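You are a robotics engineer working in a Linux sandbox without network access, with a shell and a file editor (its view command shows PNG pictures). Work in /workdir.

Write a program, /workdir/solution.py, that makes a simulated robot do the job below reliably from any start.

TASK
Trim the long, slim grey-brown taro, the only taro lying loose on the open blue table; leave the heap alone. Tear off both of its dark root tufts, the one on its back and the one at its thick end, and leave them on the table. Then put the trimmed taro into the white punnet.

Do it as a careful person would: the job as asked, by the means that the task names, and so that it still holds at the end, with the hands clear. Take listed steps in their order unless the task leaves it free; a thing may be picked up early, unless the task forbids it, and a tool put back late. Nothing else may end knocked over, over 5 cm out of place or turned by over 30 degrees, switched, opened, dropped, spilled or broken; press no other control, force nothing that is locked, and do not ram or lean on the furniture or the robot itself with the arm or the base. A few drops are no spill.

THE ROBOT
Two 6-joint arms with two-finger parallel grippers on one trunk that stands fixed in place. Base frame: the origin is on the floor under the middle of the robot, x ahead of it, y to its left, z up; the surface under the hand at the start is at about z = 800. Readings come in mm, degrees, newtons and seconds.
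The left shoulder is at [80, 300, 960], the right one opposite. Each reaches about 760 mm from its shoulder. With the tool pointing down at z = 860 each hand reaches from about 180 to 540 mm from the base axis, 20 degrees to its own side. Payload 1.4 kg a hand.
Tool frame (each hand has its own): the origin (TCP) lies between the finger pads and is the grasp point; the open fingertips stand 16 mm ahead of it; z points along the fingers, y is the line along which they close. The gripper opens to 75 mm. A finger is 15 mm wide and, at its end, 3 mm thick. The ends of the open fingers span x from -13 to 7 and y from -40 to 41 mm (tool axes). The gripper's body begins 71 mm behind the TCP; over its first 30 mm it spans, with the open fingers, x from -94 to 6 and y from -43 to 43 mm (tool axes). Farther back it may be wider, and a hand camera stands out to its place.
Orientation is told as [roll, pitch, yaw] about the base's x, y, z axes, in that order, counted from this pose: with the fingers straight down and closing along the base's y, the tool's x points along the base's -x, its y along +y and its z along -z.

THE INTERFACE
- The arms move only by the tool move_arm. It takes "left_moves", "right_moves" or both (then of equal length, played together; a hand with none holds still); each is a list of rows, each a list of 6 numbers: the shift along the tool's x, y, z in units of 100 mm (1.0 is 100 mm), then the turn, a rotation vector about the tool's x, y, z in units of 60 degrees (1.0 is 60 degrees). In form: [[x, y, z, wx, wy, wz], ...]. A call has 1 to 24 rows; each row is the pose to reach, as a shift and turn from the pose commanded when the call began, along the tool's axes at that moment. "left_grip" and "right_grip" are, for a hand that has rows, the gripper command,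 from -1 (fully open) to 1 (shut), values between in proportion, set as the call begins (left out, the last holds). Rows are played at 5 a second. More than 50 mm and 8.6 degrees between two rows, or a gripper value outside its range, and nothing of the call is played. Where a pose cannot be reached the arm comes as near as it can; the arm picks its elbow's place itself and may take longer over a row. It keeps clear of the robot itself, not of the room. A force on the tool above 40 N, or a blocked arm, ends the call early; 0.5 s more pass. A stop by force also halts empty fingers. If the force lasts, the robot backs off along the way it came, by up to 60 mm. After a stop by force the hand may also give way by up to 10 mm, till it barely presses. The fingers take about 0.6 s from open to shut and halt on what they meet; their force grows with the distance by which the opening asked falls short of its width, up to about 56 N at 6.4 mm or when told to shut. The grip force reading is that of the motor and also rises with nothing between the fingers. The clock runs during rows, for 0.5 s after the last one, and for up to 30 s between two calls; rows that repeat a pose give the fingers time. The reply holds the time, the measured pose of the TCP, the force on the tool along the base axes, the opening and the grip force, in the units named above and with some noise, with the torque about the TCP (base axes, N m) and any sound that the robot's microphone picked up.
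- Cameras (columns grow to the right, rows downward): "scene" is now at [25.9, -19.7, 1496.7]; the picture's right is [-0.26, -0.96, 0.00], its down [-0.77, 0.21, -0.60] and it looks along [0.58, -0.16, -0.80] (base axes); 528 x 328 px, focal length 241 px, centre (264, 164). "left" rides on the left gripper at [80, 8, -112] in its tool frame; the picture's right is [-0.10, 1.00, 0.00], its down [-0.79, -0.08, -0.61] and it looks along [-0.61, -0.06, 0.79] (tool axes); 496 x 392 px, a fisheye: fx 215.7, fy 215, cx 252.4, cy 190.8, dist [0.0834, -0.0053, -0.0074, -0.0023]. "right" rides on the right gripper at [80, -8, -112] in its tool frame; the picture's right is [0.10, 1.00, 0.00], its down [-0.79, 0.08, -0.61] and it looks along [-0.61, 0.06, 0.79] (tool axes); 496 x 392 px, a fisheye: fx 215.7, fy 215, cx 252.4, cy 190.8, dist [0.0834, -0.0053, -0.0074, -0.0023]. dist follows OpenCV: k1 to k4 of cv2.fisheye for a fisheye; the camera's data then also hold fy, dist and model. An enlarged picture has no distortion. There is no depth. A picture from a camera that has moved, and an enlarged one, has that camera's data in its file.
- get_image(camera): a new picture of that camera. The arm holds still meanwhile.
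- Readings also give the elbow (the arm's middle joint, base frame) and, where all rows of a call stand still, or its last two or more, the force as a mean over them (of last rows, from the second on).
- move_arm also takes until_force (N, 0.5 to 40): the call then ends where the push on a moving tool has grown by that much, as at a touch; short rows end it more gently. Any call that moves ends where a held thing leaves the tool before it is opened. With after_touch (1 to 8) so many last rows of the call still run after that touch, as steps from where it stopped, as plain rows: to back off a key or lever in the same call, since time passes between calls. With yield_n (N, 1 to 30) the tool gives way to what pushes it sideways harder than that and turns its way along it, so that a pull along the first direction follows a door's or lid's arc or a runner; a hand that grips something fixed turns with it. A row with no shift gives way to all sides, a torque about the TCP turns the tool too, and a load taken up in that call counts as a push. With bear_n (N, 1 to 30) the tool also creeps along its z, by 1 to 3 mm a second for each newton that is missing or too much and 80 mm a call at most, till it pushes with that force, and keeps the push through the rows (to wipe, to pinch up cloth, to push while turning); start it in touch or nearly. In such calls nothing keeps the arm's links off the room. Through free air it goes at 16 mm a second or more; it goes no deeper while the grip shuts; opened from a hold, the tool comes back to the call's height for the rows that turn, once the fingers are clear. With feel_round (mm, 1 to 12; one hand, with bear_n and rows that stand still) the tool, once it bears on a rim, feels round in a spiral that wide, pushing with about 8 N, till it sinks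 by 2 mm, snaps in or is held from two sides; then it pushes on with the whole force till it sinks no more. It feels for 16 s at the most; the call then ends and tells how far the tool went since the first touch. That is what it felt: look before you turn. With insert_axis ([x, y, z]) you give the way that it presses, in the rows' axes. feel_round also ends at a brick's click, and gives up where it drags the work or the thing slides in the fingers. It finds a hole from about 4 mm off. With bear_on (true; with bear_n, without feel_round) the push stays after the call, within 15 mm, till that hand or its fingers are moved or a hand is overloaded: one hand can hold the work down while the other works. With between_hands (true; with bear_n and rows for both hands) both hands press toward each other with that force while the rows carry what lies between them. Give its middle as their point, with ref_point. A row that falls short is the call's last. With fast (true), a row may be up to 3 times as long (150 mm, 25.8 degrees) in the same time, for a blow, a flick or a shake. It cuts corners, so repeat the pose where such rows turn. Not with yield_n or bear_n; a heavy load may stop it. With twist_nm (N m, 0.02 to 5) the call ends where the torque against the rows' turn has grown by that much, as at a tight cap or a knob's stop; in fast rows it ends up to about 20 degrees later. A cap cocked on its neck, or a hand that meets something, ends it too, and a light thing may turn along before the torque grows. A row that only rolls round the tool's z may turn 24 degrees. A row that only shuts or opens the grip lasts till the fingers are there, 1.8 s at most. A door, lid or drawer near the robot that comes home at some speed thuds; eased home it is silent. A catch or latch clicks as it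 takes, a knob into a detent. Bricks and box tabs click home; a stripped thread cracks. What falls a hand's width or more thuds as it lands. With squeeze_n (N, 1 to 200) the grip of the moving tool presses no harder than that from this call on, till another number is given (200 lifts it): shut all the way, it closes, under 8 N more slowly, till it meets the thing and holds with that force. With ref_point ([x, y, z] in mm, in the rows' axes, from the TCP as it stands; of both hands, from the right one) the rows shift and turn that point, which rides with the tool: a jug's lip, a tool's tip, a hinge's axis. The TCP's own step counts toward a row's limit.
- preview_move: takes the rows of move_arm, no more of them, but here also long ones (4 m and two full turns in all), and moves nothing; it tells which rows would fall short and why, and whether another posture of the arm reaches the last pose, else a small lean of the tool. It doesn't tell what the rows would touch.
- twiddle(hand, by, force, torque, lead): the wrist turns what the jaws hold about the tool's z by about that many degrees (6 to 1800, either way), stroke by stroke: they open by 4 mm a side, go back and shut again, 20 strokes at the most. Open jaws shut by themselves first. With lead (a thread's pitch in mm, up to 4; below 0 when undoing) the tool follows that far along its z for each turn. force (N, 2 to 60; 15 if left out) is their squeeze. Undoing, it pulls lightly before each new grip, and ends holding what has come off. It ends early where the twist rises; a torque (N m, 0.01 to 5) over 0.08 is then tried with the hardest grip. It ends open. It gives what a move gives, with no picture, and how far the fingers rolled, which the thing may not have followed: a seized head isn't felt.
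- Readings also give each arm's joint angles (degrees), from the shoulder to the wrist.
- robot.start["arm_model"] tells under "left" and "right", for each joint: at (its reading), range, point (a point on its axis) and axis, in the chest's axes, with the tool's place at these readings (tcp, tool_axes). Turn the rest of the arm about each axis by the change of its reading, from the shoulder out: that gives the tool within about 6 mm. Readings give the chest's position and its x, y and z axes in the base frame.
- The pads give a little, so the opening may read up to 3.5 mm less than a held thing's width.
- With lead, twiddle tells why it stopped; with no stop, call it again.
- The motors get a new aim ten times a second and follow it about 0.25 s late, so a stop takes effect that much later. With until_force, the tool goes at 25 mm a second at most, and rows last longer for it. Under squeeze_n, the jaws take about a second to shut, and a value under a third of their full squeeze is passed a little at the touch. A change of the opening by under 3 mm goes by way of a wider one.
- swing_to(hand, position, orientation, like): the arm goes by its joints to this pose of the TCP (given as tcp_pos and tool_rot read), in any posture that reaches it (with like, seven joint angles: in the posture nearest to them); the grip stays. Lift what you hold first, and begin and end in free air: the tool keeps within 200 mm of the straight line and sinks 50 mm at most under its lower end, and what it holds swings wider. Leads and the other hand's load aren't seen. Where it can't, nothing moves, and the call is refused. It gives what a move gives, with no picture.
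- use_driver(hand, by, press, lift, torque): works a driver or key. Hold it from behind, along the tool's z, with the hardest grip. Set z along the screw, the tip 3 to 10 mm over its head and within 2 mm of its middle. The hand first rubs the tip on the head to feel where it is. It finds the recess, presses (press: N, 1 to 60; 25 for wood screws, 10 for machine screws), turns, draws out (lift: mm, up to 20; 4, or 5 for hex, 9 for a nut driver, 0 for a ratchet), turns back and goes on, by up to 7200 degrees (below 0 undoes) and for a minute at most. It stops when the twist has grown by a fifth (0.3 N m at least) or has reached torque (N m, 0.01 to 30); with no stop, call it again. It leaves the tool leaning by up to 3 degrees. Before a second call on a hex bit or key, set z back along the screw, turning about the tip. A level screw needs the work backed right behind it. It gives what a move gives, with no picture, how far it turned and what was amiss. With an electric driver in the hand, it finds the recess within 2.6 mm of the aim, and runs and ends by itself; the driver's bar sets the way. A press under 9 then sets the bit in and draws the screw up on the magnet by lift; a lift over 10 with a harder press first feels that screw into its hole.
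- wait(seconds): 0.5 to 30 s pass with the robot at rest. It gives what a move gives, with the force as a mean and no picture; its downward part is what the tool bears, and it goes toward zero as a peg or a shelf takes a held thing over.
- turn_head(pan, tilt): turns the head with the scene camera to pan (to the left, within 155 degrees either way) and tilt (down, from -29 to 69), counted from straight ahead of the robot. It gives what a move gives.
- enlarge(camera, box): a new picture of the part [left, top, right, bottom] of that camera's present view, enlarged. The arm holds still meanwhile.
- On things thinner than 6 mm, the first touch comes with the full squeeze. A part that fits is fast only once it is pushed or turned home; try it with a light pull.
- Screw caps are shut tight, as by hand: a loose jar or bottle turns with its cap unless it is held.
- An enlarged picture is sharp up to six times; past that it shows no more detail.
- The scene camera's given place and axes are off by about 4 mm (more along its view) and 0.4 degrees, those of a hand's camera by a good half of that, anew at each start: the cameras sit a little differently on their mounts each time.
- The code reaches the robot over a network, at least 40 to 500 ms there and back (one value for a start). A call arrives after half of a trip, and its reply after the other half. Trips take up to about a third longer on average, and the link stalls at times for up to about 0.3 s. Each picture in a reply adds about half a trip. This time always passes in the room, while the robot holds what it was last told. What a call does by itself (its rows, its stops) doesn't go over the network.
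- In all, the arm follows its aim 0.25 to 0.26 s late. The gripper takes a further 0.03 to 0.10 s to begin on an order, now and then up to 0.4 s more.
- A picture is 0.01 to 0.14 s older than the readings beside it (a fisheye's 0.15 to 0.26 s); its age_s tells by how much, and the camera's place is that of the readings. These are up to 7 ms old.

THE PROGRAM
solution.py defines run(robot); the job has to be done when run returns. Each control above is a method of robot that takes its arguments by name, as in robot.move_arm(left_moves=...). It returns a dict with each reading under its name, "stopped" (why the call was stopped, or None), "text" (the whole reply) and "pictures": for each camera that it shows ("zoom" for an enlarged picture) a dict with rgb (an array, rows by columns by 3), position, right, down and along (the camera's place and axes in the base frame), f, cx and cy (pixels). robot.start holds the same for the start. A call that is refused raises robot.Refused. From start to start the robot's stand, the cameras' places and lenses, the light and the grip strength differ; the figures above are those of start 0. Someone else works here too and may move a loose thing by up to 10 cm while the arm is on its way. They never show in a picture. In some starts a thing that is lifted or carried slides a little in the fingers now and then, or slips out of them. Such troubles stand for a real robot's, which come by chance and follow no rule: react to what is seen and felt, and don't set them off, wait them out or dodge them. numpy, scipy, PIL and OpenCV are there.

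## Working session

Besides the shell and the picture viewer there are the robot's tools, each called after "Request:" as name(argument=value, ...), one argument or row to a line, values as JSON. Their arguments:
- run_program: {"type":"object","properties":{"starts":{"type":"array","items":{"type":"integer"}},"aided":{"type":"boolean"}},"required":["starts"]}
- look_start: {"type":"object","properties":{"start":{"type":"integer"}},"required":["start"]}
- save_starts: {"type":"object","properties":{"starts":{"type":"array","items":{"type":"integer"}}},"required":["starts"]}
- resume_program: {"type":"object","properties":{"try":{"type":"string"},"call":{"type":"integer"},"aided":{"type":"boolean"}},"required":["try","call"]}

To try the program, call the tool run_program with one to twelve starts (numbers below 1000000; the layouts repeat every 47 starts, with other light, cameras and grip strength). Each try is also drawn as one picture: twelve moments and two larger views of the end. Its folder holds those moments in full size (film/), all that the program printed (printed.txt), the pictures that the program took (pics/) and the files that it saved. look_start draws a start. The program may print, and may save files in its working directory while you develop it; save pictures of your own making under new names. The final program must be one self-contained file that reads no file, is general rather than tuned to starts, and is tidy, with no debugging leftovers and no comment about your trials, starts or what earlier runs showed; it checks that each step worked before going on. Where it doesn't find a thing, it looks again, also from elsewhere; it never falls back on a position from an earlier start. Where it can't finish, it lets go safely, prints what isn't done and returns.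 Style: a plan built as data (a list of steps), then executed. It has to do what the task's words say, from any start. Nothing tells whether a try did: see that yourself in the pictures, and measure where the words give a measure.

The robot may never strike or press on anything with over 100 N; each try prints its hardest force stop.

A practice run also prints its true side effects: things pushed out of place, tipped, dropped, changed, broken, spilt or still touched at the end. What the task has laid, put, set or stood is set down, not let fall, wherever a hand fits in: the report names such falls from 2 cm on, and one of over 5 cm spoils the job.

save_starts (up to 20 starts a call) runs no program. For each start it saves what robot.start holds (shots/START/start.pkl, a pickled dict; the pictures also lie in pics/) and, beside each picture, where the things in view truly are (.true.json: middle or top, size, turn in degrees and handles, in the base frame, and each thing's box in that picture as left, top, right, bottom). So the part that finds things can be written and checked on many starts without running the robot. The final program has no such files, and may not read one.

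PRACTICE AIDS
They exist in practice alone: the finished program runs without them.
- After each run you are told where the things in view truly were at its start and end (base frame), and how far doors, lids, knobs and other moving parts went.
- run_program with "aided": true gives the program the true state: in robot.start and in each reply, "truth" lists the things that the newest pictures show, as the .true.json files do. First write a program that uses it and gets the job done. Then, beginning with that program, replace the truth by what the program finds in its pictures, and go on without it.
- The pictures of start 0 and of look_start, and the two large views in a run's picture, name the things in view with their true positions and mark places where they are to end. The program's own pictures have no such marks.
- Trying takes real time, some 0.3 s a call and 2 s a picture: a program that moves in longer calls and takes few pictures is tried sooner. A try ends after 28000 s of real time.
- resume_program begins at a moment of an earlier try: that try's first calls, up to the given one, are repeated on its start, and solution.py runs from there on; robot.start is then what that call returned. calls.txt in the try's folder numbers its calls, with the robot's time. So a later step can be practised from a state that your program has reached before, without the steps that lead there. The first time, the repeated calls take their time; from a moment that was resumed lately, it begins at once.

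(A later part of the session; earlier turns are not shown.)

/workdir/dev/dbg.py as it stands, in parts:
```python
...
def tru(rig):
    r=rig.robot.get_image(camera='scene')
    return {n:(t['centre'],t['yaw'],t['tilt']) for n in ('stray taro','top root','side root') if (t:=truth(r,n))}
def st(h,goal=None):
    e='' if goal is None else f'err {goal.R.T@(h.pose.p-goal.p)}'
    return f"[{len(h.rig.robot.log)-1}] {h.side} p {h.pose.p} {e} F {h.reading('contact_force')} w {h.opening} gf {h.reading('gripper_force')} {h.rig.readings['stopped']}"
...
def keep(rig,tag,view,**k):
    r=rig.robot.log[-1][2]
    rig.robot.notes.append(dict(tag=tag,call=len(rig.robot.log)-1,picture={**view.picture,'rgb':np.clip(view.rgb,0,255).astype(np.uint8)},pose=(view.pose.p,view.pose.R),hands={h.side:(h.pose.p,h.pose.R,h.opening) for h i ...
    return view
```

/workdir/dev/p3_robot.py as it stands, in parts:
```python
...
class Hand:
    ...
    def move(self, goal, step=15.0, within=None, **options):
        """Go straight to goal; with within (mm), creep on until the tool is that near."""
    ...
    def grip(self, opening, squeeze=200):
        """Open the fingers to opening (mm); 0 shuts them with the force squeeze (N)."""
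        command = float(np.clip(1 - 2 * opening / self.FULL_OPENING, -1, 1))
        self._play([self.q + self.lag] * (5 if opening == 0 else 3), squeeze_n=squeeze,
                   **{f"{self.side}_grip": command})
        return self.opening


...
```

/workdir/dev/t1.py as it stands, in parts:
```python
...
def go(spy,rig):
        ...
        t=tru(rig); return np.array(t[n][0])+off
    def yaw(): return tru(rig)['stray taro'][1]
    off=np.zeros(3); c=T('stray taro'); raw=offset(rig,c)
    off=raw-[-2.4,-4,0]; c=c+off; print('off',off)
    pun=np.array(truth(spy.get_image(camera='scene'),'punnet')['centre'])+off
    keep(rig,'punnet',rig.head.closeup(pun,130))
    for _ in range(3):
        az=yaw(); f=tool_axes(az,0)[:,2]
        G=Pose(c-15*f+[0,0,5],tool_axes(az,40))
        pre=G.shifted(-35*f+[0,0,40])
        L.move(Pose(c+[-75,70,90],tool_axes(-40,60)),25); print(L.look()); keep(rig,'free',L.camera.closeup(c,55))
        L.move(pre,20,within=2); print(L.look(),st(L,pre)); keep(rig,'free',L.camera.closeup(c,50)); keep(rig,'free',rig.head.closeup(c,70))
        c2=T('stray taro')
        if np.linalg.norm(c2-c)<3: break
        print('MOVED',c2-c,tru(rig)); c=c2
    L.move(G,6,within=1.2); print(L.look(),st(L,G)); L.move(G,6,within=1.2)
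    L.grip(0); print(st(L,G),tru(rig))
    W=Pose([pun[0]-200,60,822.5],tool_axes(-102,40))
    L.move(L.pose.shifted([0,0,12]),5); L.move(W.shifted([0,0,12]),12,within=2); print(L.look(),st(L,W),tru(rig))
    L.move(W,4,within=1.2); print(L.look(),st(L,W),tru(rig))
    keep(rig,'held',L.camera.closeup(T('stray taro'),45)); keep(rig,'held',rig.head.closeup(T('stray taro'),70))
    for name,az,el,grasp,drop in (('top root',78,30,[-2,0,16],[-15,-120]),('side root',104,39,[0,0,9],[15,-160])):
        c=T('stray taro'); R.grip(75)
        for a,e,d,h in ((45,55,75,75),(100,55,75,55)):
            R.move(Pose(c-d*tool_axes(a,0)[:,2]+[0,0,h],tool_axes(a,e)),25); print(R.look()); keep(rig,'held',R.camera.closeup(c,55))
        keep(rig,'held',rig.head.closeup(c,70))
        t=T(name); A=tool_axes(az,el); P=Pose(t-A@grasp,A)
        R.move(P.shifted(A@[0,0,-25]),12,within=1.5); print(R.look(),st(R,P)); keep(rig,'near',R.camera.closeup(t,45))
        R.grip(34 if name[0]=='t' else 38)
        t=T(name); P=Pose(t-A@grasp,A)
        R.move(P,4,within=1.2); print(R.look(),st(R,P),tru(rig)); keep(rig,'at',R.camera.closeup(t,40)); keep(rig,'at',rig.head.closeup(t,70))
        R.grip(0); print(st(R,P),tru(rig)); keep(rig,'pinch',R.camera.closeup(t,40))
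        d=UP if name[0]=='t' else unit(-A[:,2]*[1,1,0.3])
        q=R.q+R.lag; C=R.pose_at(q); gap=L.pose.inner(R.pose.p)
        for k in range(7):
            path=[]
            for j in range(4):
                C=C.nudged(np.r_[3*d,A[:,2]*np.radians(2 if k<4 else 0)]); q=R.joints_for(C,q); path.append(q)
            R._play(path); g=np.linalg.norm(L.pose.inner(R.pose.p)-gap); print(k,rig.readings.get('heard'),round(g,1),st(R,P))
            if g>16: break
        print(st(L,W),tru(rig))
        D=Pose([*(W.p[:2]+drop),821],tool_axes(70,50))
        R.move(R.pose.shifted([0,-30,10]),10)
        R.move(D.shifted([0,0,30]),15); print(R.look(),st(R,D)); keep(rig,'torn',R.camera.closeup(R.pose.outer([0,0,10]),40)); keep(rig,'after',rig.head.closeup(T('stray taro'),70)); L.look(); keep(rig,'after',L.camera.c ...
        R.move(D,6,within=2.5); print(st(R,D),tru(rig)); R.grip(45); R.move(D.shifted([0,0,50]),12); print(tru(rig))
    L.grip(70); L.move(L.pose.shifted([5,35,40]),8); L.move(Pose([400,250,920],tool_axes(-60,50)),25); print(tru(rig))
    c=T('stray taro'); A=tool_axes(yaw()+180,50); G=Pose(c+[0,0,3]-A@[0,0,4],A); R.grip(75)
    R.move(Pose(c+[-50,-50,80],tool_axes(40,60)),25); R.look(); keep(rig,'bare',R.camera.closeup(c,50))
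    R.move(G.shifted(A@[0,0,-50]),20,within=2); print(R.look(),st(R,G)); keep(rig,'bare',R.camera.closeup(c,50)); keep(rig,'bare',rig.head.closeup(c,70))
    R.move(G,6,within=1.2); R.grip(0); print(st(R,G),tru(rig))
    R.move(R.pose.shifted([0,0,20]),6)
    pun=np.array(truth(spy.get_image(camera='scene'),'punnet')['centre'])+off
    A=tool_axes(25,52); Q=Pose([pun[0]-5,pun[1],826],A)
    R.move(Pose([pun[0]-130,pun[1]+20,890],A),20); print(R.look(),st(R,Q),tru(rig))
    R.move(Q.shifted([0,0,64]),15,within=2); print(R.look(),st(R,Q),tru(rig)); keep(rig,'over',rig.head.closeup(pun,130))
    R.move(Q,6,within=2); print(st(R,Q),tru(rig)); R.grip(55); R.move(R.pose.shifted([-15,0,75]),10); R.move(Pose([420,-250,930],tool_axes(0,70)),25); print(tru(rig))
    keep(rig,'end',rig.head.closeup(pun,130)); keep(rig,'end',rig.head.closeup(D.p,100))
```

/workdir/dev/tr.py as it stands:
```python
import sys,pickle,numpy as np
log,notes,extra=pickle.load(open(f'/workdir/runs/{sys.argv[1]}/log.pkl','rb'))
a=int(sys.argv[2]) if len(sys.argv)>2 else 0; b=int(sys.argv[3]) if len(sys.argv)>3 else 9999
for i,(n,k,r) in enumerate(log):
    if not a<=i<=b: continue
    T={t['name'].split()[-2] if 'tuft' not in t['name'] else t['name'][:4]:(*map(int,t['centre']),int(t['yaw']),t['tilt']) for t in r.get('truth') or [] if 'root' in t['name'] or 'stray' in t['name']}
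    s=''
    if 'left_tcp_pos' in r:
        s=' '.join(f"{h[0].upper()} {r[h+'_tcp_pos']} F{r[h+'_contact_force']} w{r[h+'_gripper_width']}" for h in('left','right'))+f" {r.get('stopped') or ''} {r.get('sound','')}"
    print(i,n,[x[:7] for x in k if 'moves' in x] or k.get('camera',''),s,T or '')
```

```bash
cd /workdir; cut -c1-330 runs/017_start0/printed.txt; python3 dev/tr.py 017_start0 | grep -i "stopped\|pop\|thud" | cut -c1-400
```

```text
calib True [  84.7    7.  -114.4] True [-0.4  0.2 -0.1  2.7 -0.9 -0.1] [13.   7.5  1.3]
calib True [  78.    -5.8 -108.5] True [ 0.  -0.1 -0.1  0.1 -0.1  1.7] [3.5 2.4 0.7]
off [6.  3.9 0. ]
True
True [23] left p [515.6 179.3 862.6] err [-0.9  2.7  0.1] F [-8.5, -1.2, 0.5] w 75.0 gf 0.1 None
True [33] left p [513.8 145.9 820.3] err [1.9 0.8 0.4] F [-0.1, 0.0, -1.6] w 75.0 gf 0.0 None
[35] left p [512.1 145.7 821.5] err [ 0.8 -0.9 -0.3] F [2.4, 0.7, 0.5] w 34.6 gf 54.6 None {'stray taro': ([506.0, 126.0, 817.0], -89.0, 17), 'top root': ([508.0, 123.0, 845.0], -89.0, 17), 'side root': ([518.0, 91.0, 822.0], -89.0, 17)}
True [41] left p [441.   59.9 833.5] err [-8.5  0.  -6.9] F [0.5, 0.5, -2.1] w 34.6 gf 54.4 None {'stray taro': ([433.0, 42.0, 830.0], -101.0, 17), 'top root': ([434.0, 39.0, 857.0], -101.0, 17), 'side root': ([437.0, 5.0, 834.0], -101.0, 17)}
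True [47] left p [441.1  59.5 823.4] err [-1.   0.3 -0.2] F [-7.3, 2.0, -0.3] w 34.5 gf 54.6 None {'stray taro': ([434.0, 41.0, 820.0], -101.0, 17), 'top root': ([435.0, 38.0, 848.0], -101.0, 17), 'side root': ([437.0, 4.0, 824.0], -101.0, 17)}
True
True
True [64] right p [432.5   2.4 865. ] err [  3.4   0.1 -27.5] F [5.6, 2.1, -2.0] w 75.0 gf 0.0 None
True [71] right p [440.7  27.  854.7] err [-0.4 -1.8 -0.2] F [0.3, -1.9, 2.4] w 34.4 gf 0.0 None {'stray taro': ([434.0, 41.0, 820.0], -101.0, 17), 'top root': ([436.0, 38.0, 848.0], -101.0, 17), 'side root': ([438.0, 4.0, 824.0], -101.0, 17)}
[75] right p [439.6  28.1 854.7] err [-0.8 -0.5  0.5] F [0.1, 0.5, 0.9] w 19.1 gf 56.1 None {'stray taro': ([436.0, 42.0, 819.0], -95.0, 20), 'top root': ([439.0, 39.0, 847.0], -93.0, 20), 'side root': ([443.0, 6.0, 823.0], -95.0, 20)}
0 None 3.0 [78] right p [437.9  26.6 855.1] err [-0.3  0.8 -1.3] F [0.8, -0.1, -3.6] w 18.8 gf 55.6 None
1 pop 6.6 [79] right p [437.3  25.7 864.8] err [-8.2  1.3 -7. ] F [-0.1, 0.9, -4.7] w 18.4 gf 55.5 None
2 None 20.5 [80] right p [436.3  28.8 878.7] err [-21.6   2.8 -11.5] F [-1.8, -0.8, -1.3] w 18.4 gf 55.8 None
[80] left p [440.7  57.  825.6] err [-4.3  0.3  0.3] F [0.9, 0.6, 0.1] w 32.9 gf 45.3 None {'stray taro': ([433.0, 38.0, 821.0], -96.0, 24), 'top root': ([435.0, 43.0, 870.0], -95.0, 37), 'side root': ([439.0, 1.0, 824.0], -96.0, 24)}
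True [84] right p [425.8 -61.5 848.9] err [-16.8  -0.4 -22.3] F [3.2, 0.8, -1.0] w 17.8 gf 56.2 None
[96] right p [429.3 -56.9 825. ] err [-5.7 -2.1 -0.4] F [-2.3, -2.9, 10.1] w 17.7 gf 56.2 None {'stray taro': ([433.0, 38.0, 821.0], -96.0, 24), 'top root': ([432.0, -48.0, 813.0], -90.0, 38), 'side root': ([438.0, 1.0, 824.0], -96.0, 24)}
{'stray taro': ([433.0, 38.0, 821.0], -96.0, 24), 'top root': ([430.0, -47.0, 807.0], -101.0, 0), 'side root': ([438.0, 1.0, 824.0], -96.0, 24)}
True
True
True [115] right p [449.1 -21.8 843.9] err [  1.6   1.5 -24.6] F [-4.5, -0.9, -1.1] w 74.7 gf 0.1 None
True [125] right p [446.   -3.6 826.2] err [3.  0.1 0.2] F [-0.5, 0.3, -1.1] w 37.6 gf 0.1 None {'stray taro': ([432.0, 38.0, 820.0], -96.0, 24), 'top root': ([430.0, -47.0, 807.0], -101.0, 0), 'side root': ([438.0, 1.0, 823.0], -96.0, 24)}
[129] right p [445.4  -3.8 826.6] err [ 2.8  0.8 -0.1] F [-0.2, -0.2, 0.0] w 19.6 gf 56.6 None {'stray taro': ([432.0, 38.0, 820.0], -96.0, 24), 'top root': ([430.0, -47.0, 807.0], -101.0, 0), 'side root': ([438.0, 1.0, 821.0], -106.0, 13)}
0 None 15.4 [132] right p [450.  -12.6 838.2] err [ -0.3  -1.6 -14.9] F [-4.1, -0.1, -1.1] w 19.5 gf 55.8 None
1 None 27.5 [133] right p [454.3 -22.8 844.3] err [  1.9  -3.3 -27.2] F [-6.5, -1.5, 0.7] w 19.5 gf 55.8 None
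[133] left p [440.5  58.7 824.6] err [-2.5 -0.2 -0.3] F [-0.5, -0.5, -0.6] w 32.9 gf 45.0 None {'stray taro': ([432.0, 38.0, 820.0], -96.0, 24), 'top root': ([430.0, -47.0, 807.0], -101.0, 0), 'side root': ([446.0, -16.0, 839.0], -115.0, 10)}
True [137] right p [ 453.7 -101.6  848.9] err [-16.2   1.6 -22.9] F [7.7, 2.1, -2.1] w 19.3 gf 55.7 None
[147] right p [455.2 -99.6 822.9] err [-1.3  0.9 -1.3] F [-5.7, -2.7, 7.1] w 18.9 gf 55.7 None {'stray taro': ([432.0, 38.0, 820.0], -96.0, 24), 'top root': ([430.0, -47.0, 807.0], -101.0, 0), 'side root': ([453.0, -95.0, 816.0], -144.0, 21)}
{'stray taro': ([432.0, 38.0, 820.0], -96.0, 24), 'top root': ([430.0, -47.0, 807.0], -101.0, 0), 'side root': ([463.0, -85.0, 806.0], 142.0, 92)}
{'stray taro': ([416.0, 39.0, 817.0], -107.0, 35), 'top root': ([430.0, -47.0, 807.0], -101.0, 0), 'side root': ([463.0, -85.0, 806.0], 142.0, 92)}
True [164] right p [411.5  10.2 858.6] err [  1.5   0.5 -47.6] F [-2.6, -1.9, -1.6] w 74.8 gf 0.2 None
[173] right p [421.   39.6 822. ] err [ 1.3 -0.   0.3] F [1.5, 1.6, -0.1] w 35.1 gf 55.7 None {'stray taro': ([418.0, 38.0, 817.0], -107.0, 32), 'top root': ([430.0, -47.0, 807.0], -101.0, 0), 'side root': ([463.0, -85.0, 806.0], 142.0, 92)}
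True [178] right p [506.1 -55.6 882.1] err [  51.3   73.5 -111.4] F [0.9, 0.6, -0.9] w 34.8 gf 54.6 None {'stray taro': ([505.0, -58.0, 878.0], -155.0, 32), 'top root': ([430.0, -47.0, 807.0], -101.0, 0), 'side root': ([463.0, -85.0, 806.0], 142.0, 92)}
True [186] right p [632.3 -80.4 887.8] err [-34.   -2.4 -51.9] F [-0.8, -0.2, -2.2] w 34.8 gf 54.4 None {'stray taro': ([632.0, -82.0, 880.0], -155.0, 32), 'top root': ([430.0, -47.0, 807.0], -101.0, 0), 'side root': ([463.0, -85.0, 806.0], 142.0, 92)}
[192] right p [635.6 -74.9 827. ] err [-0.7  1.2 -0.7] F [-5.1, -2.7, 0.7] w 34.9 gf 55.1 None {'stray taro': ([636.0, -79.0, 821.0], -155.0, 31), 'side root': ([463.0, -85.0, 806.0], 142.0, 92)}
{'stray taro': ([635.0, -78.0, 821.0], -156.0, 35), 'side root': ([463.0, -85.0, 806.0], 142.0, 92)}
98 move_arm ['right_m'] L [433.7, 43.7, 828.9] F[0.3, -0.6, -0.5] w32.9 R [426.5, -56.5, 819.2] F[1.1, 0.4, 0.3] w39.8 stopped in row 1 (right hand): the force on the tool passed its limit at 40 N (the readings are from after the stop); the commanded pose is now the measured one  {'stray': (433, 38, 821, -96, 24), 'top ': (430, -47, 807, -101, 0), 'side': (438, 1, 824, -96, 24)}
```

View /workdir/runs/017_start0/film.png

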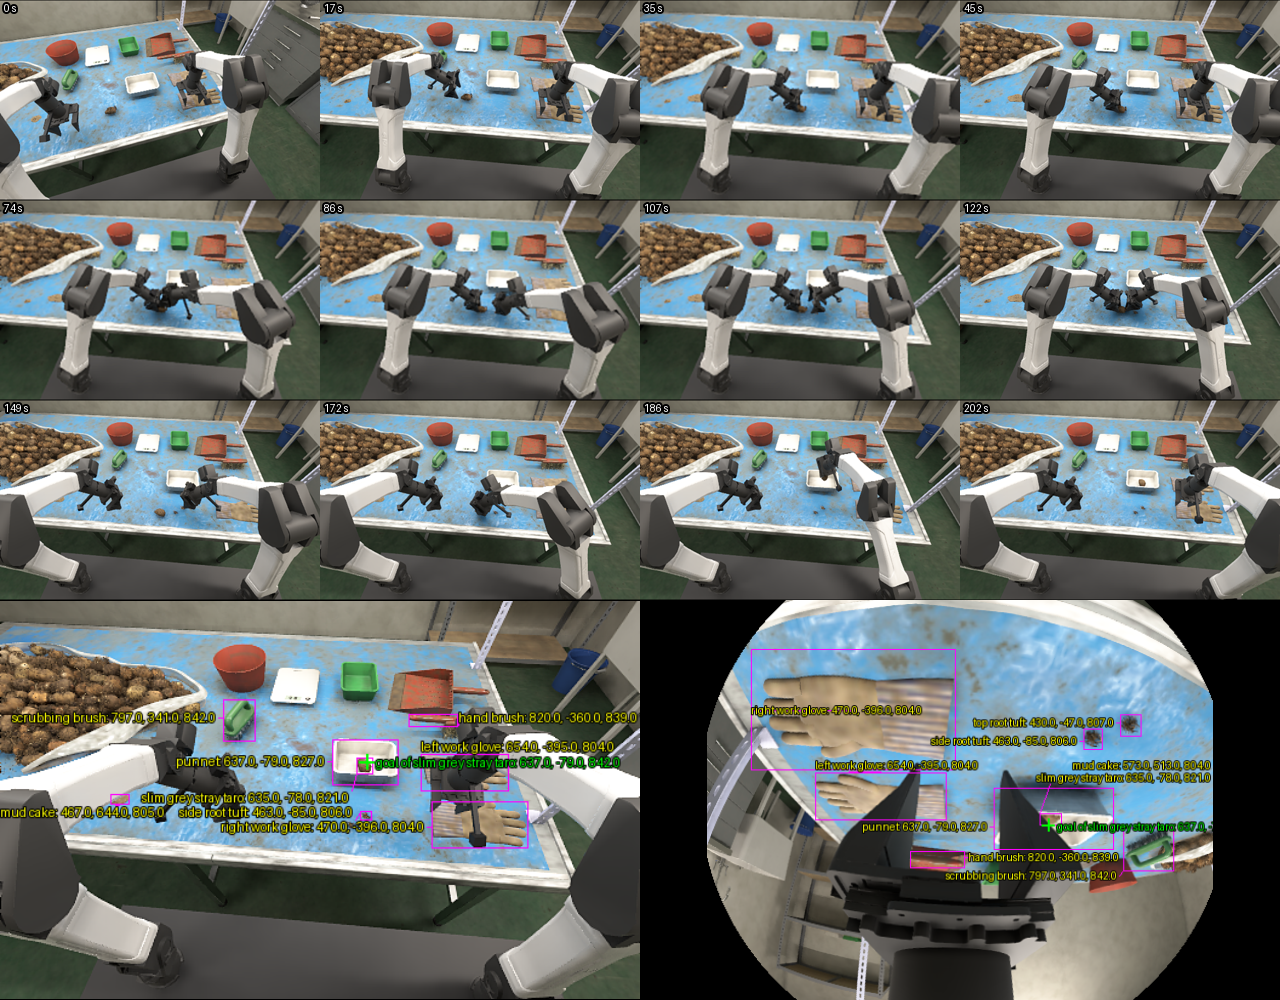

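```bash
cd /workdir/dev; python3 - <<'E'
s=open('t1.py').read()
s=s.replace("c-15*f+[0,0,5]","c-13*f+[0,0,5]").replace("R.move(D,6,within=2.5)","R.move(D,5)").replace("drop),821]","drop),827]").replace("R.move(Q,6,within=2)","R.move(Q,5)").replace("pun[1],826]","pun[1],829]")
s=s.replace("('top root',78,30,[-2,0,16]","('top root',74,30,[-2,0,17]").replace("R.grip(0); print(st(R,P),tru(rig)); keep(rig,'pinch'","R.grip(0,30); print(rig.readings.get('heard'),st(R,P),tru(rig)); keep(rig,'pinch'")
open('t1.py','w').write(s)
E
cat p1_geometry.py p2_pictures.py p3_robot.py dbg.py t1.py > ../solution.py
```

```text
(no output)
```

Request:
run_program(
  starts=[18,43,100,101,102,103,104,105,106,107,108,109],
  aided=true,
)

```text
start 18: the program ran to its end; ended at 140 s after 174 calls; force stops 0; side effects: none; picture: runs/018_start18/film.png
truly, at the start (base frame, mm): slim grey stray taro middle [507.0, 126.0, 817.0], turned -90.0 degrees; punnet middle [635.0, -80.0, 827.0], turned -90.0 degrees; right work glove middle [470.0, -396.0, 804.0], turned -94.0 degrees; top root tuft middle [508.0, 124.0, 845.0], turned -90.0 degrees; side root tuft middle [519.0, 91.0, 823.0], turned -90.0 degrees; left work glove middle [654.0, -395.0, 804.0], turned -87.0 degrees; mud cake middle [573.0, 513.0, 804.0], turned -80.0 degrees; mud cake middle [467.0, 644.0, 805.0], turned -105.0 degrees; scrubbing brush middle [797.0, 341.0, 842.0], turned -15.0 degrees; hand brush middle [820.0, -360.0, 839.0], turned -86.0 degrees
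truly, at the end (base frame, mm): slim grey stray taro middle [634.0, -80.0, 821.0], turned -152.0 degrees; punnet middle [635.0, -80.0, 827.0], turned -90.0 degrees; side root tuft middle [454.0, -125.0, 807.0], turned -163.0 degrees; right work glove middle [470.0, -396.0, 804.0], turned -94.0 degrees; top root tuft middle [425.0, -58.0, 807.0], turned -87.0 degrees; left work glove middle [654.0, -395.0, 804.0], turned -87.0 degrees; mud cake middle [573.0, 513.0, 804.0], turned -80.0 degrees; scrubbing brush middle [797.0, 341.0, 842.0], turned -15.0 degrees; hand brush middle [820.0, -360.0, 839.0], turned -86.0 degrees
one {'stray taro': ([431.0, 39.0, 818.0], -97.0, 21), 'top root': ([425.0, -58.0, 807.0], -87.0, 0), 'side root': ([439.0, -2.0, 816.0], -93.0, 15)}
0 None 10.0 [121] right p [448.1 -10.3 831.5] err [  5.3  -2.1 -11. ] F [-5.3, -0.9, 1.1] w 20.1 gf 29.7 None
1 None 22.0 [122] right p [449.9 -21.6 835.1] err [  9.7  -1.1 -22.2] F [-8.9, -2.3, 1.2] w 20.1 gf 30.1 None
[122] left p [438.7  57.2 823.3] err [-2.6 -1.2  1.9] F [-2.8, 0.1, -1.6] w 34.3 gf 46.1 None {'stray taro': ([431.0, 39.0, 818.0], -97.0, 21), 'top root': ([425.0, -58.0, 807.0], -87.0, 0), 'side root': ([442.0, -20.0, 823.0], -104.0, 21)}
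True [126] right p [455.  -97.9 855. ] err [-19.3   1.2 -20.3] F [5.4, 1.0, -0.3] w 20.1 gf 30.0 None
[133] right p [ 455.1 -101.4  827.7] err [ 0.7 -0.1 -1.5] F [-0.7, 0.7, 2.5] w 20.1 gf 29.7 None {'stray taro': ([431.0, 39.0, 818.0], -97.0, 21), 'top root': ([425.0, -58.0, 807.0], -87.0, 0), 'side root': ([452.0, -103.0, 816.0], -127.0, 7)}
{'stray taro': ([431.0, 39.0, 818.0], -97.0, 21), 'top root': ([425.0, -58.0, 807.0], -87.0, 0), 'side root': ([454.0, -125.0, 807.0], -163.0, 88)}
{'stray taro': ([421.0, 39.0, 817.0], -106.0, 23), 'top root': ([425.0, -58.0, 807.0], -87.0, 0), 'side root': ([454.0, -125.0, 807.0], -163.0, 88)}
True [149] right p [415.8  10.3 862.5] err [  0.1   0.8 -51.6] F [-3.0, -1.6, 1.1] w 75.1 gf 0.1 None
[153] right p [427.4  43.1 822.7] err [-0.9 -1.3  1.2] F [-0.7, -0.5, 1.0] w 35.0 gf 50.2 None {'stray taro': ([426.0, 38.0, 817.0], -103.0, 22), 'top root': ([425.0, -58.0, 807.0], -87.0, 0), 'side root': ([454.0, -125.0, 807.0], -163.0, 88)}
True [158] right p [509.7 -54.9 886.9] err [  47.7   70.9 -110.7] F [-7.0, -4.3, -2.3] w 35.0 gf 50.2 None {'stray taro': ([510.0, -60.0, 883.0], -152.0, 23), 'top root': ([425.0, -58.0, 807.0], -87.0, 0), 'side root': ([454.0, -125.0, 807.0], -163.0, 88)}
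True [164] right p [631.  -76.7 890.3] err [-33.8  -0.1 -51.4] F [13.4, 4.3, 0.8] w 35.0 gf 50.3 None {'stray taro': ([633.0, -82.0, 885.0], -152.0, 23), 'top root': ([425.0, -58.0, 807.0], -87.0, 0), 'side root': ([454.0, -125.0, 807.0], -163.0, 88)}
[167] right p [634.  -74.8 826.9] err [2.5 0.3 0.8] F [-0.3, -0.1, 0.7] w 35.0 gf 50.7 None {'stray taro': ([637.0, -79.0, 824.0], -152.0, 23), 'top root': ([425.0, -58.0, 807.0], -87.0, 0), 'side root': ([454.0, -125.0, 807.0], -163.0, 88)}
{'stray taro': ([634.0, -80.0, 821.0], -152.0, 23), 'top root': ([425.0, -58.0, 807.0], -87.0, 0), 'side root': ([454.0, -125.0, 807.0], -163.0, 88)}

start 43: the program ran to its end; ended at 244 s after 180 calls; force stops 0; side effects: none; picture: runs/018_start43/film.png
truly, at the start (base frame, mm): slim grey stray taro middle [507.0, 76.0, 817.0], turned -90.0 degrees; punnet middle [635.0, -130.0, 827.0], turned -90.0 degrees; right work glove middle [470.0, -446.0, 804.0], turned -94.0 degrees; top root tuft middle [508.0, 74.0, 845.0], turned -90.0 degrees; side root tuft middle [519.0, 41.0, 823.0], turned -90.0 degrees; left work glove middle [654.0, -445.0, 804.0], turned -87.0 degrees; mud cake middle [467.0, 594.0, 805.0], turned -105.0 degrees; scrubbing brush middle [797.0, 291.0, 842.0], turned -15.0 degrees; hand brush middle [820.0, -410.0, 839.0], turned -86.0 degrees
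truly, at the end (base frame, mm): slim grey stray taro middle [637.0, -127.0, 821.0], turned -153.0 degrees; punnet middle [635.0, -130.0, 827.0], turned -90.0 degrees; top root tuft middle [427.0, -43.0, 807.0], turned -92.0 degrees; right work glove middle [470.0, -446.0, 804.0], turned -94.0 degrees; side root tuft middle [444.0, -5.0, 807.0], turned -166.0 degrees; mud cake middle [573.0, 463.0, 804.0], turned -80.0 degrees; left work glove middle [654.0, -445.0, 804.0], turned -87.0 degrees; mud cake middle [467.0, 594.0, 805.0], turned -105.0 degrees; scrubbing brush middle [797.0, 291.0, 842.0], turned -15.0 degrees
1.4 None {'stray taro': ([435.0, 54.0, 817.0], -101.0, 17), 'top root': ([427.0, -43.0, 807.0], -92.0, 0), 'side root': ([444.0, -5.0, 807.0], -166.0, 88)}
0 None 11.5 [120] right p [442.8  -7.1 830.8] err [  4.7  -1.2 -10.8] F [-4.5, -0.6, 0.4] w 0.0 gf 21.3 None
1 None 24.5 [121] right p [446.2 -19.7 833.2] err [ 11.   -1.6 -22.5] F [-5.8, -0.9, -1.9] w 0.0 gf 21.5 None
[121] left p [434.9  59.9 821.2] err [1.2 1.8 0.6] F [-1.8, -0.2, 1.2] w 35.8 gf 50.4 None {'stray taro': ([435.0, 54.0, 817.0], -101.0, 17), 'top root': ([427.0, -43.0, 807.0], -92.0, 0), 'side root': ([444.0, -5.0, 807.0], -166.0, 88)}
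True [125] right p [ 447.6 -100.4  857.5] err [-19.2   0.4 -23.8] F [4.0, 0.9, 0.1] w 0.0 gf 21.3 None
[132] right p [ 446.7 -100.1  825.4] err [1.4 1.3 0.9] F [1.0, -1.7, 1.3] w 0.0 gf 21.1 None {'stray taro': ([435.0, 54.0, 817.0], -101.0, 17), 'top root': ([427.0, -43.0, 807.0], -92.0, 0), 'side root': ([444.0, -5.0, 807.0], -166.0, 88)}
{'stray taro': ([435.0, 54.0, 817.0], -100.0, 17), 'top root': ([427.0, -43.0, 807.0], -92.0, 0), 'side root': ([444.0, -5.0, 807.0], -166.0, 88)}
{'stray taro': ([424.0, 55.0, 817.0], -110.0, 35), 'top root': ([427.0, -43.0, 807.0], -92.0, 0), 'side root': ([444.0, -5.0, 807.0], -166.0, 88)}
True [148] right p [410.4  15.9 859.5] err [  1.1  -0.1 -48.4] F [-5.1, -3.4, 0.1] w 75.0 gf 0.1 None
[157] right p [422.5  45.8 823.6] err [-0.5 -1.2 -0.3] F [0.7, 1.3, -0.2] w 35.2 gf 50.0 None {'stray taro': ([427.0, 54.0, 817.0], -108.0, 25), 'top root': ([427.0, -43.0, 807.0], -92.0, 0), 'side root': ([444.0, -5.0, 807.0], -166.0, 88)}
True [162] right p [ 501.  -117.5  886.7] err [  48.9   71.  -111.4] F [3.6, 1.5, -2.5] w 35.2 gf 50.0 None {'stray taro': ([509.0, -110.0, 881.0], -153.0, 26), 'top root': ([427.0, -43.0, 807.0], -92.0, 0), 'side root': ([444.0, -5.0, 807.0], -166.0, 88)}
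True [170] right p [ 624.1 -140.4  893.7] err [-35.7  -1.8 -54.1] F [-0.8, 0.1, -2.4] w 35.2 gf 49.4 None {'stray taro': ([634.0, -130.0, 884.0], -153.0, 26), 'top root': ([427.0, -43.0, 807.0], -92.0, 0), 'side root': ([444.0, -5.0, 807.0], -166.0, 88)}
[173] right p [ 628.1 -137.   830.1] err [-0.5 -0.3 -0.9] F [-0.1, 0.0, 2.3] w 35.2 gf 50.4 None {'stray taro': ([637.0, -127.0, 821.0], -153.0, 26), 'top root': ([427.0, -43.0, 807.0], -92.0, 0), 'side root': ([444.0, -5.0, 807.0], -166.0, 88)}
{'stray taro': ([637.0, -127.0, 821.0], -153.0, 23), 'top root': ([427.0, -43.0, 807.0], -92.0, 0), 'side root': ([444.0, -5.0, 807.0], -166.0, 88)}

start 100: the program ran to its end; ended at 176 s after 173 calls; force stops 0; side effects: none; picture: runs/018_start100/film.png
truly, at the start (base frame, mm): slim grey stray taro middle [507.0, 126.0, 817.0], turned -90.0 degrees; punnet middle [635.0, -80.0, 827.0], turned -90.0 degrees; right work glove middle [470.0, -396.0, 804.0], turned -94.0 degrees; top root tuft middle [508.0, 124.0, 845.0], turned -90.0 degrees; side root tuft middle [519.0, 91.0, 823.0], turned -90.0 degrees; left work glove middle [654.0, -395.0, 804.0], turned -87.0 degrees; mud cake middle [573.0, 513.0, 804.0], turned -80.0 degrees; mud cake middle [467.0, 644.0, 805.0], turned -105.0 degrees; scrubbing brush middle [797.0, 341.0, 842.0], turned -15.0 degrees; hand brush middle [820.0, -360.0, 839.0], turned -86.0 degrees
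truly, at the end (base frame, mm): slim grey stray taro middle [631.0, -81.0, 821.0], turned -153.0 degrees; punnet middle [635.0, -80.0, 827.0], turned -90.0 degrees; side root tuft middle [463.0, -105.0, 809.0], turned -168.0 degrees; right work glove middle [470.0, -396.0, 804.0], turned -94.0 degrees; top root tuft middle [426.0, -45.0, 807.0], turned -101.0 degrees; left work glove middle [654.0, -395.0, 804.0], turned -87.0 degrees; mud cake middle [573.0, 513.0, 804.0], turned -80.0 degrees; mud cake middle [467.0, 644.0, 805.0], turned -105.0 degrees; scrubbing brush middle [797.0, 341.0, 842.0], turned -15.0 degrees; hand brush middle [820.0, -360.0, 839.0], turned -86.0 degrees
ne {'stray taro': ([435.0, 54.0, 817.0], -101.0, 17), 'top root': ([428.0, -38.0, 807.0], -97.0, 0), 'side root': ([439.0, 17.0, 822.0], -101.0, 17)}
pop [117] right p [448.4  -3.  823.1] err [5.1 2.  0.9] F [-5.5, -2.4, 1.0] w 20.4 gf 27.0 None {'stray taro': ([435.0, 54.0, 817.0], -101.0, 17), 'top root': ([428.0, -38.0, 807.0], -97.0, 0), 'side root': ([440.0, 5.0, 814.0], -95.0, 30)}
0 None 9.5 [120] right p [449.5 -12.1 825.7] err [ 8.9  3.1 -7.8] F [-6.4, -1.3, 0.3] w 20.4 gf 26.7 None
1 None 21.8 [121] right p [453.1 -23.9 827.8] err [ 14.9   2.4 -18.6] F [2.8, 0.8, -0.3] w 20.4 gf 27.0 None
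[121] left p [445.5  58.1 821.7] err [-0.4  1.8  1.7] F [-1.3, -0.4, 0.7] w 34.8 gf 53.7 None {'stray taro': ([435.0, 54.0, 817.0], -101.0, 18), 'top root': ([428.0, -38.0, 807.0], -97.0, 0), 'side root': ([441.0, -13.0, 819.0], -109.0, 32)}
True [125] right p [ 457.1 -101.4  858.2] err [-18.5   1.3 -25.2] F [4.1, -0.7, -0.2] w 20.4 gf 26.9 None
[132] right p [ 458.1 -100.   826.4] err [0.6 0.9 0.2] F [0.2, -0.8, 1.6] w 20.4 gf 26.9 None {'stray taro': ([435.0, 54.0, 817.0], -101.0, 18), 'top root': ([426.0, -45.0, 807.0], -101.0, 0), 'side root': ([450.0, -92.0, 817.0], -127.0, 20)}
{'stray taro': ([435.0, 54.0, 817.0], -101.0, 18), 'top root': ([426.0, -45.0, 807.0], -101.0, 0), 'side root': ([463.0, -105.0, 809.0], -168.0, 78)}
{'stray taro': ([423.0, 55.0, 817.0], -110.0, 35), 'top root': ([426.0, -45.0, 807.0], -101.0, 0), 'side root': ([463.0, -105.0, 809.0], -168.0, 78)}
True [150] right p [421.1  12.5 861.7] err [ -0.8  -0.8 -49.8] F [1.2, 1.2, 0.7] w 74.9 gf 0.0 None
[155] right p [431.8  42.8 823.4] err [-0.8 -0.4  0.2] F [-2.7, -3.1, 0.2] w 34.8 gf 54.2 None {'stray taro': ([428.0, 53.0, 817.0], -109.0, 24), 'top root': ([426.0, -45.0, 807.0], -101.0, 0), 'side root': ([463.0, -105.0, 809.0], -168.0, 78)}
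True [160] right p [511.7 -71.6 886.9] err [  49.1   70.8 -111.8] F [-2.4, -0.3, -2.4] w 34.8 gf 54.1 None {'stray taro': ([508.0, -60.0, 880.0], -153.0, 24), 'top root': ([426.0, -45.0, 807.0], -101.0, 0), 'side root': ([463.0, -105.0, 809.0], -168.0, 78)}
True [163] right p [639.1 -90.6 893. ] err [-39.3  -0.2 -50.5] F [2.1, 0.7, 0.5] w 34.8 gf 53.9 None {'stray taro': ([635.0, -79.0, 885.0], -154.0, 24), 'top root': ([426.0, -45.0, 807.0], -101.0, 0)}
[166] right p [637.2 -91.2 828.9] err [ 1.7 -0.  -1.2] F [-8.7, -2.3, 1.0] w 34.8 gf 53.8 None {'stray taro': ([633.0, -80.0, 821.0], -153.0, 24)}
{'stray taro': ([631.0, -81.0, 821.0], -153.0, 23)}

start 101: the program ran to its end; ended at 196 s after 173 calls; force stops 0; side effects: none; picture: runs/018_start101/film.png
truly, at the start (base frame, mm): slim grey stray taro middle [457.0, 76.0, 817.0], turned -90.0 degrees; punnet middle [585.0, -130.0, 827.0], turned -90.0 degrees; right work glove middle [420.0, -446.0, 804.0], turned -94.0 degrees; mud cake middle [523.0, 463.0, 804.0], turned -80.0 degrees; top root tuft middle [458.0, 74.0, 845.0], turned -90.0 degrees; left work glove middle [604.0, -445.0, 804.0], turned -87.0 degrees; side root tuft middle [469.0, 41.0, 823.0], turned -90.0 degrees; mud cake middle [417.0, 594.0, 805.0], turned -105.0 degrees; scrubbing brush middle [747.0, 291.0, 842.0], turned -15.0 degrees; hand brush middle [770.0, -410.0, 839.0], turned -86.0 degrees; muddy taro middle [804.0, 480.0, 818.0], turned -50.0 degrees
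truly, at the end (base frame, mm): slim grey stray taro middle [584.0, -129.0, 821.0], turned -153.0 degrees; punnet middle [585.0, -130.0, 827.0], turned -90.0 degrees; top root tuft middle [372.0, 131.0, 807.0], turned 166.0 degrees; right work glove middle [420.0, -446.0, 804.0], turned -94.0 degrees; side root tuft middle [387.0, -23.0, 809.0], turned 31.0 degrees; mud cake middle [523.0, 463.0, 804.0], turned -80.0 degrees; left work glove middle [604.0, -445.0, 804.0], turned -87.0 degrees; scrubbing brush middle [747.0, 291.0, 842.0], turned -15.0 degrees; mud cake middle [417.0, 594.0, 805.0], turned -105.0 degrees; hand brush middle [770.0, -410.0, 839.0], turned -86.0 degrees
e {'stray taro': ([385.0, 58.0, 817.0], -100.0, 17), 'top root': ([372.0, 131.0, 807.0], 166.0, 180), 'side root': ([389.0, -11.0, 809.0], 24.0, 95)}
0 None 9.7 [119] right p [398.2  -5.5 826.2] err [ 8.9  2.3 -7.1] F [-8.2, -2.9, 1.9] w 0.4 gf 0.1 None
1 None 21.5 [120] right p [400.3 -17.  828.7] err [ 14.3   3.  -17.7] F [-3.1, -0.5, 1.7] w 0.4 gf 0.2 None
[120] left p [390.5  62.5 821.5] err [ 2.3 -1.  -1.1] F [0.8, -0.3, -1.3] w 36.3 gf 48.9 None {'stray taro': ([384.0, 58.0, 817.0], -100.0, 17), 'top root': ([372.0, 131.0, 807.0], 166.0, 180), 'side root': ([389.0, -11.0, 809.0], 25.0, 95)}
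True [124] right p [ 403.8 -101.5  859.2] err [-19.1   1.6 -26.1] F [5.4, 1.4, -0.8] w 0.4 gf 0.1 None
[131] right p [ 405.1 -100.7  825. ] err [2.  0.6 0.9] F [-3.5, -2.5, 1.1] w 0.4 gf 0.2 None {'stray taro': ([384.0, 58.0, 818.0], -100.0, 17), 'top root': ([372.0, 131.0, 807.0], 166.0, 180), 'side root': ([387.0, -23.0, 809.0], 31.0, 95)}
{'stray taro': ([384.0, 58.0, 818.0], -100.0, 17), 'top root': ([372.0, 131.0, 807.0], 166.0, 180), 'side root': ([387.0, -23.0, 809.0], 31.0, 95)}
{'stray taro': ([372.0, 60.0, 817.0], -109.0, 35), 'top root': ([372.0, 131.0, 807.0], 166.0, 180), 'side root': ([387.0, -23.0, 809.0], 31.0, 95)}
True [148] right p [368.4  19.3 859.6] err [  1.1  -1.8 -48.6] F [-3.2, -1.6, -0.8] w 75.1 gf 0.0 None
[154] right p [378.   49.2 822.5] err [ 0.9 -1.1  0. ] F [0.3, 0.9, 0.3] w 34.8 gf 50.5 None {'stray taro': ([375.0, 59.0, 817.0], -109.0, 28), 'top root': ([372.0, 131.0, 807.0], 166.0, 180), 'side root': ([387.0, -23.0, 809.0], 31.0, 95)}
True [159] right p [ 457.8 -117.7  885.6] err [  50.2   72.  -111. ] F [-1.3, -0.2, -3.0] w 34.8 gf 50.2 None {'stray taro': ([457.0, -107.0, 879.0], -155.0, 29), 'top root': ([372.0, 131.0, 807.0], 166.0, 180), 'side root': ([387.0, -23.0, 809.0], 31.0, 95)}
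True [163] right p [ 587.6 -140.   895.3] err [-41.1  -3.1 -52. ] F [-1.7, 0.4, -0.6] w 34.8 gf 50.8 None {'stray taro': ([586.0, -126.0, 885.0], -155.0, 29), 'top root': ([372.0, 131.0, 807.0], 166.0, 180), 'side root': ([387.0, -23.0, 809.0], 31.0, 95)}
[166] right p [ 586.  -137.3  830.2] err [-0.8  0.  -0.9] F [4.2, 1.3, 2.3] w 34.8 gf 50.8 None {'stray taro': ([584.0, -127.0, 821.0], -154.0, 28), 'top root': ([372.0, 131.0, 807.0], 166.0, 180), 'side root': ([387.0, -23.0, 809.0], 31.0, 95)}
{'stray taro': ([584.0, -129.0, 821.0], -153.0, 23), 'top root': ([372.0, 131.0, 807.0], 166.0, 180), 'side root': ([387.0, -23.0, 809.0], 31.0, 95)}

start 102: the program ran to its end; ended at 162 s after 164 calls; force stops 0; side effects: long taro is still touched; picture: runs/018_start102/film.png
truly, at the start (base frame, mm): slim grey stray taro middle [507.0, 176.0, 817.0], turned -90.0 degrees; punnet middle [635.0, -30.0, 827.0], turned -90.0 degrees; right work glove middle [470.0, -346.0, 804.0], turned -94.0 degrees; top root tuft middle [508.0, 174.0, 845.0], turned -90.0 degrees; side root tuft middle [519.0, 141.0, 823.0], turned -90.0 degrees; left work glove middle [654.0, -345.0, 804.0], turned -87.0 degrees; mud cake middle [573.0, 563.0, 804.0], turned -80.0 degrees; mud cake middle [467.0, 694.0, 805.0], turned -105.0 degrees; scrubbing brush middle [797.0, 391.0, 842.0], turned -15.0 degrees; hand brush middle [820.0, -310.0, 839.0], turned -86.0 degrees
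truly, at the end (base frame, mm): slim grey stray taro middle [507.0, -6.0, 881.0], turned -152.0 degrees; punnet middle [635.0, -30.0, 827.0], turned -90.0 degrees; side root tuft middle [459.0, -69.0, 806.0], turned 150.0 degrees; top root tuft middle [428.0, -41.0, 807.0], turned -95.0 degrees; right work glove middle [470.0, -346.0, 804.0], turned -94.0 degrees; left work glove middle [654.0, -345.0, 804.0], turned -87.0 degrees; mud cake middle [573.0, 563.0, 804.0], turned -80.0 degrees; scrubbing brush middle [797.0, 391.0, 842.0], turned -15.0 degrees
)}
{'stray taro': ([435.0, 51.0, 818.0], -101.0, 17), 'top root': ([428.0, -41.0, 807.0], -95.0, 0), 'side root': ([438.0, 14.0, 823.0], -101.0, 17)}
True
True
True [109] right p [454.7 -17.  844.7] err [  0.6  -1.3 -26.1] F [-4.0, -0.5, -0.8] w 75.0 gf 0.1 None
True [118] right p [448.8   1.8 826.8] err [ 2.1 -0.1  0.4] F [6.0, 1.9, -0.8] w 38.0 gf 0.1 None {'stray taro': ([434.0, 50.0, 817.0], -101.0, 17), 'top root': ([428.0, -41.0, 807.0], -95.0, 0), 'side root': ([438.0, 14.0, 823.0], -101.0, 17)}
pop [122] right p [447.8   1.  825.2] err [3.6 1.1 1. ] F [-0.4, 0.0, -0.5] w 21.0 gf 25.6 None {'stray taro': ([435.0, 50.0, 817.0], -101.0, 17), 'top root': ([428.0, -41.0, 807.0], -95.0, 0), 'side root': ([438.0, 13.0, 822.0], -102.0, 16)}
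0 None 15.2 [125] right p [453.  -10.  835.1] err [  3.5  -1.3 -14.5] F [2.4, 1.3, -1.1] w 21.0 gf 25.4 None
1 None 26.7 [126] right p [455.9 -20.2 840.3] err [  6.1  -1.6 -26. ] F [-3.6, 0.2, 1.2] w 21.0 gf 25.4 None
[126] left p [445.4  57.6 822.4] err [-1.2  2.1  1.6] F [-0.9, 0.2, 0.0] w 35.7 gf 52.9 None {'stray taro': ([435.0, 50.0, 818.0], -101.0, 17), 'top root': ([428.0, -41.0, 807.0], -95.0, 0), 'side root': ([446.0, -6.0, 837.0], -109.0, 24)}
True [130] right p [ 456.9 -101.7  855.8] err [-16.8   1.2 -23.5] F [4.5, 0.1, -0.2] w 21.0 gf 26.9 None
[137] right p [ 456.6 -100.9  825.2] err [2.4 1.8 0.4] F [1.0, 0.4, 0.6] w 21.0 gf 27.4 None {'stray taro': ([434.0, 49.0, 818.0], -101.0, 17), 'top root': ([428.0, -41.0, 807.0], -95.0, 0), 'side root': ([452.0, -89.0, 820.0], -138.0, 25)}
{'stray taro': ([434.0, 49.0, 818.0], -101.0, 17), 'top root': ([428.0, -41.0, 807.0], -95.0, 0), 'side root': ([459.0, -69.0, 806.0], 150.0, 92)}
{'stray taro': ([423.0, 51.0, 817.0], -110.0, 35), 'top root': ([428.0, -41.0, 807.0], -95.0, 0), 'side root': ([459.0, -69.0, 806.0], 150.0, 92)}
True [153] right p [417.8  14.5 861.5] err [  0.    2.2 -50.2] F [-3.8, -1.4, 0.3] w 75.0 gf 0.1 None
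[158] right p [433.6  46.1 823.7] err [-2.5 -1.9  1.3] F [-0.1, -0.1, 1.3] w 34.6 gf 54.6 None {'stray taro': ([428.0, 49.0, 817.0], -108.0, 20), 'top root': ([428.0, -41.0, 807.0], -95.0, 0), 'side root': ([459.0, -69.0, 806.0], 150.0, 92)}
True [163] right p [513.2 -11.1 887.7] err [  45.8   74.3 -110.3] F [-8.1, -6.1, -0.5] w 34.6 gf 54.5 None {'stray taro': ([507.0, -6.0, 881.0], -152.0, 22), 'top root': ([428.0, -41.0, 807.0], -95.0, 0), 'side root': ([459.0, -69.0, 806.0], 150.0, 92)}
TROUBLE the right hand cannot reach [639. -34. 893.]

start 103: the program ran to its end; ended at 182 s after 170 calls; force stops 0; side effects: none; picture: runs/018_start103/film.png
truly, at the start (base frame, mm): slim grey stray taro middle [457.0, 126.0, 817.0], turned -90.0 degrees; punnet middle [585.0, -80.0, 827.0], turned -90.0 degrees; right work glove middle [420.0, -396.0, 804.0], turned -94.0 degrees; top root tuft middle [458.0, 124.0, 845.0], turned -90.0 degrees; side root tuft middle [469.0, 91.0, 823.0], turned -90.0 degrees; left work glove middle [604.0, -395.0, 804.0], turned -87.0 degrees; mud cake middle [523.0, 513.0, 804.0], turned -80.0 degrees; scrubbing brush middle [747.0, 341.0, 842.0], turned -15.0 degrees; mud cake middle [417.0, 644.0, 805.0], turned -105.0 degrees; hand brush middle [770.0, -360.0, 839.0], turned -86.0 degrees
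truly, at the end (base frame, mm): slim grey stray taro middle [587.0, -78.0, 821.0], turned -152.0 degrees; punnet middle [585.0, -80.0, 827.0], turned -90.0 degrees; right work glove middle [420.0, -396.0, 804.0], turned -94.0 degrees; top root tuft middle [388.0, 94.0, 807.0], turned -39.0 degrees; side root tuft middle [420.0, -84.0, 806.0], turned 112.0 degrees; left work glove middle [604.0, -395.0, 804.0], turned -87.0 degrees; mud cake middle [523.0, 513.0, 804.0], turned -80.0 degrees; scrubbing brush middle [747.0, 341.0, 842.0], turned -15.0 degrees; hand brush middle [770.0, -360.0, 839.0], turned -86.0 degrees; mud cake middle [417.0, 644.0, 805.0], turned -105.0 degrees
 1.6] w 21.1 gf 27.1 None {'stray taro': ([386.0, 42.0, 817.0], -99.0, 19), 'top root': ([388.0, 94.0, 807.0], -39.0, 0), 'side root': ([391.0, 6.0, 823.0], -101.0, 15)}
0 None 4.4 [117] right p [392.4  -3.5 827.7] err [ 3.9  2.6 -4.8] F [-7.2, 0.6, 0.2] w 21.1 gf 26.7 None
1 None 21.7 [118] right p [395.5 -20.8 828.9] err [ 14.    3.8 -19.2] F [-3.8, -1.4, 0.3] w 21.1 gf 26.8 None
[118] left p [388.4  57.6 823.8] err [-2.2  3.1  0.5] F [-1.0, 0.3, -0.1] w 34.4 gf 56.2 None {'stray taro': ([384.0, 39.0, 818.0], -99.0, 19), 'top root': ([388.0, 94.0, 807.0], -39.0, 0), 'side root': ([394.0, -15.0, 826.0], -107.0, 26)}
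True [122] right p [ 400.7 -100.   857.9] err [-19.9   0.1 -23.7] F [4.0, -0.3, -1.3] w 20.5 gf 27.5 None
[129] right p [ 398.5 -101.5  824.6] err [3.3 1.7 0.4] F [0.1, -0.4, 1.9] w 20.5 gf 27.2 None {'stray taro': ([384.0, 40.0, 818.0], -99.0, 19), 'top root': ([388.0, 94.0, 807.0], -39.0, 0), 'side root': ([401.0, -99.0, 821.0], -141.0, 20)}
{'stray taro': ([384.0, 40.0, 818.0], -99.0, 19), 'top root': ([388.0, 94.0, 807.0], -39.0, 0), 'side root': ([420.0, -84.0, 806.0], 112.0, 92)}
{'stray taro': ([375.0, 40.0, 817.0], -107.0, 23), 'top root': ([388.0, 94.0, 807.0], -39.0, 0), 'side root': ([420.0, -84.0, 806.0], 112.0, 92)}
True [146] right p [365.1  11.7 860.4] err [  0.    0.8 -48.8] F [-4.1, -1.9, -0.5] w 74.7 gf 0.1 None
[151] right p [376.4  42.7 824.1] err [-1.9 -0.9  0.2] F [-0.5, -1.0, 0.9] w 35.0 gf 55.6 None {'stray taro': ([379.0, 39.0, 817.0], -105.0, 23), 'top root': ([388.0, 94.0, 807.0], -39.0, 0), 'side root': ([420.0, -84.0, 806.0], 112.0, 92)}
True [156] right p [452.9 -58.  884.2] err [  51.3   70.4 -110.2] F [-3.9, -1.1, -2.5] w 35.0 gf 55.4 None {'stray taro': ([457.0, -62.0, 877.0], -152.0, 24), 'top root': ([388.0, 94.0, 807.0], -39.0, 0), 'side root': ([420.0, -84.0, 806.0], 112.0, 92)}
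True [160] right p [578.8 -80.7 895.2] err [-37.8  -3.3 -54.5] F [-2.7, -2.2, -1.2] w 35.0 gf 55.6 None {'stray taro': ([585.0, -81.0, 883.0], -152.0, 23), 'top root': ([388.0, 94.0, 807.0], -39.0, 0), 'side root': ([420.0, -84.0, 806.0], 112.0, 92)}
[163] right p [581.2 -75.2 832. ] err [-2.4  0.6 -1.9] F [-0.8, -1.3, 2.7] w 35.0 gf 56.3 None {'stray taro': ([587.0, -78.0, 821.0], -152.0, 23), 'top root': ([388.0, 94.0, 807.0], -39.0, 0), 'side root': ([420.0, -84.0, 806.0], 112.0, 92)}
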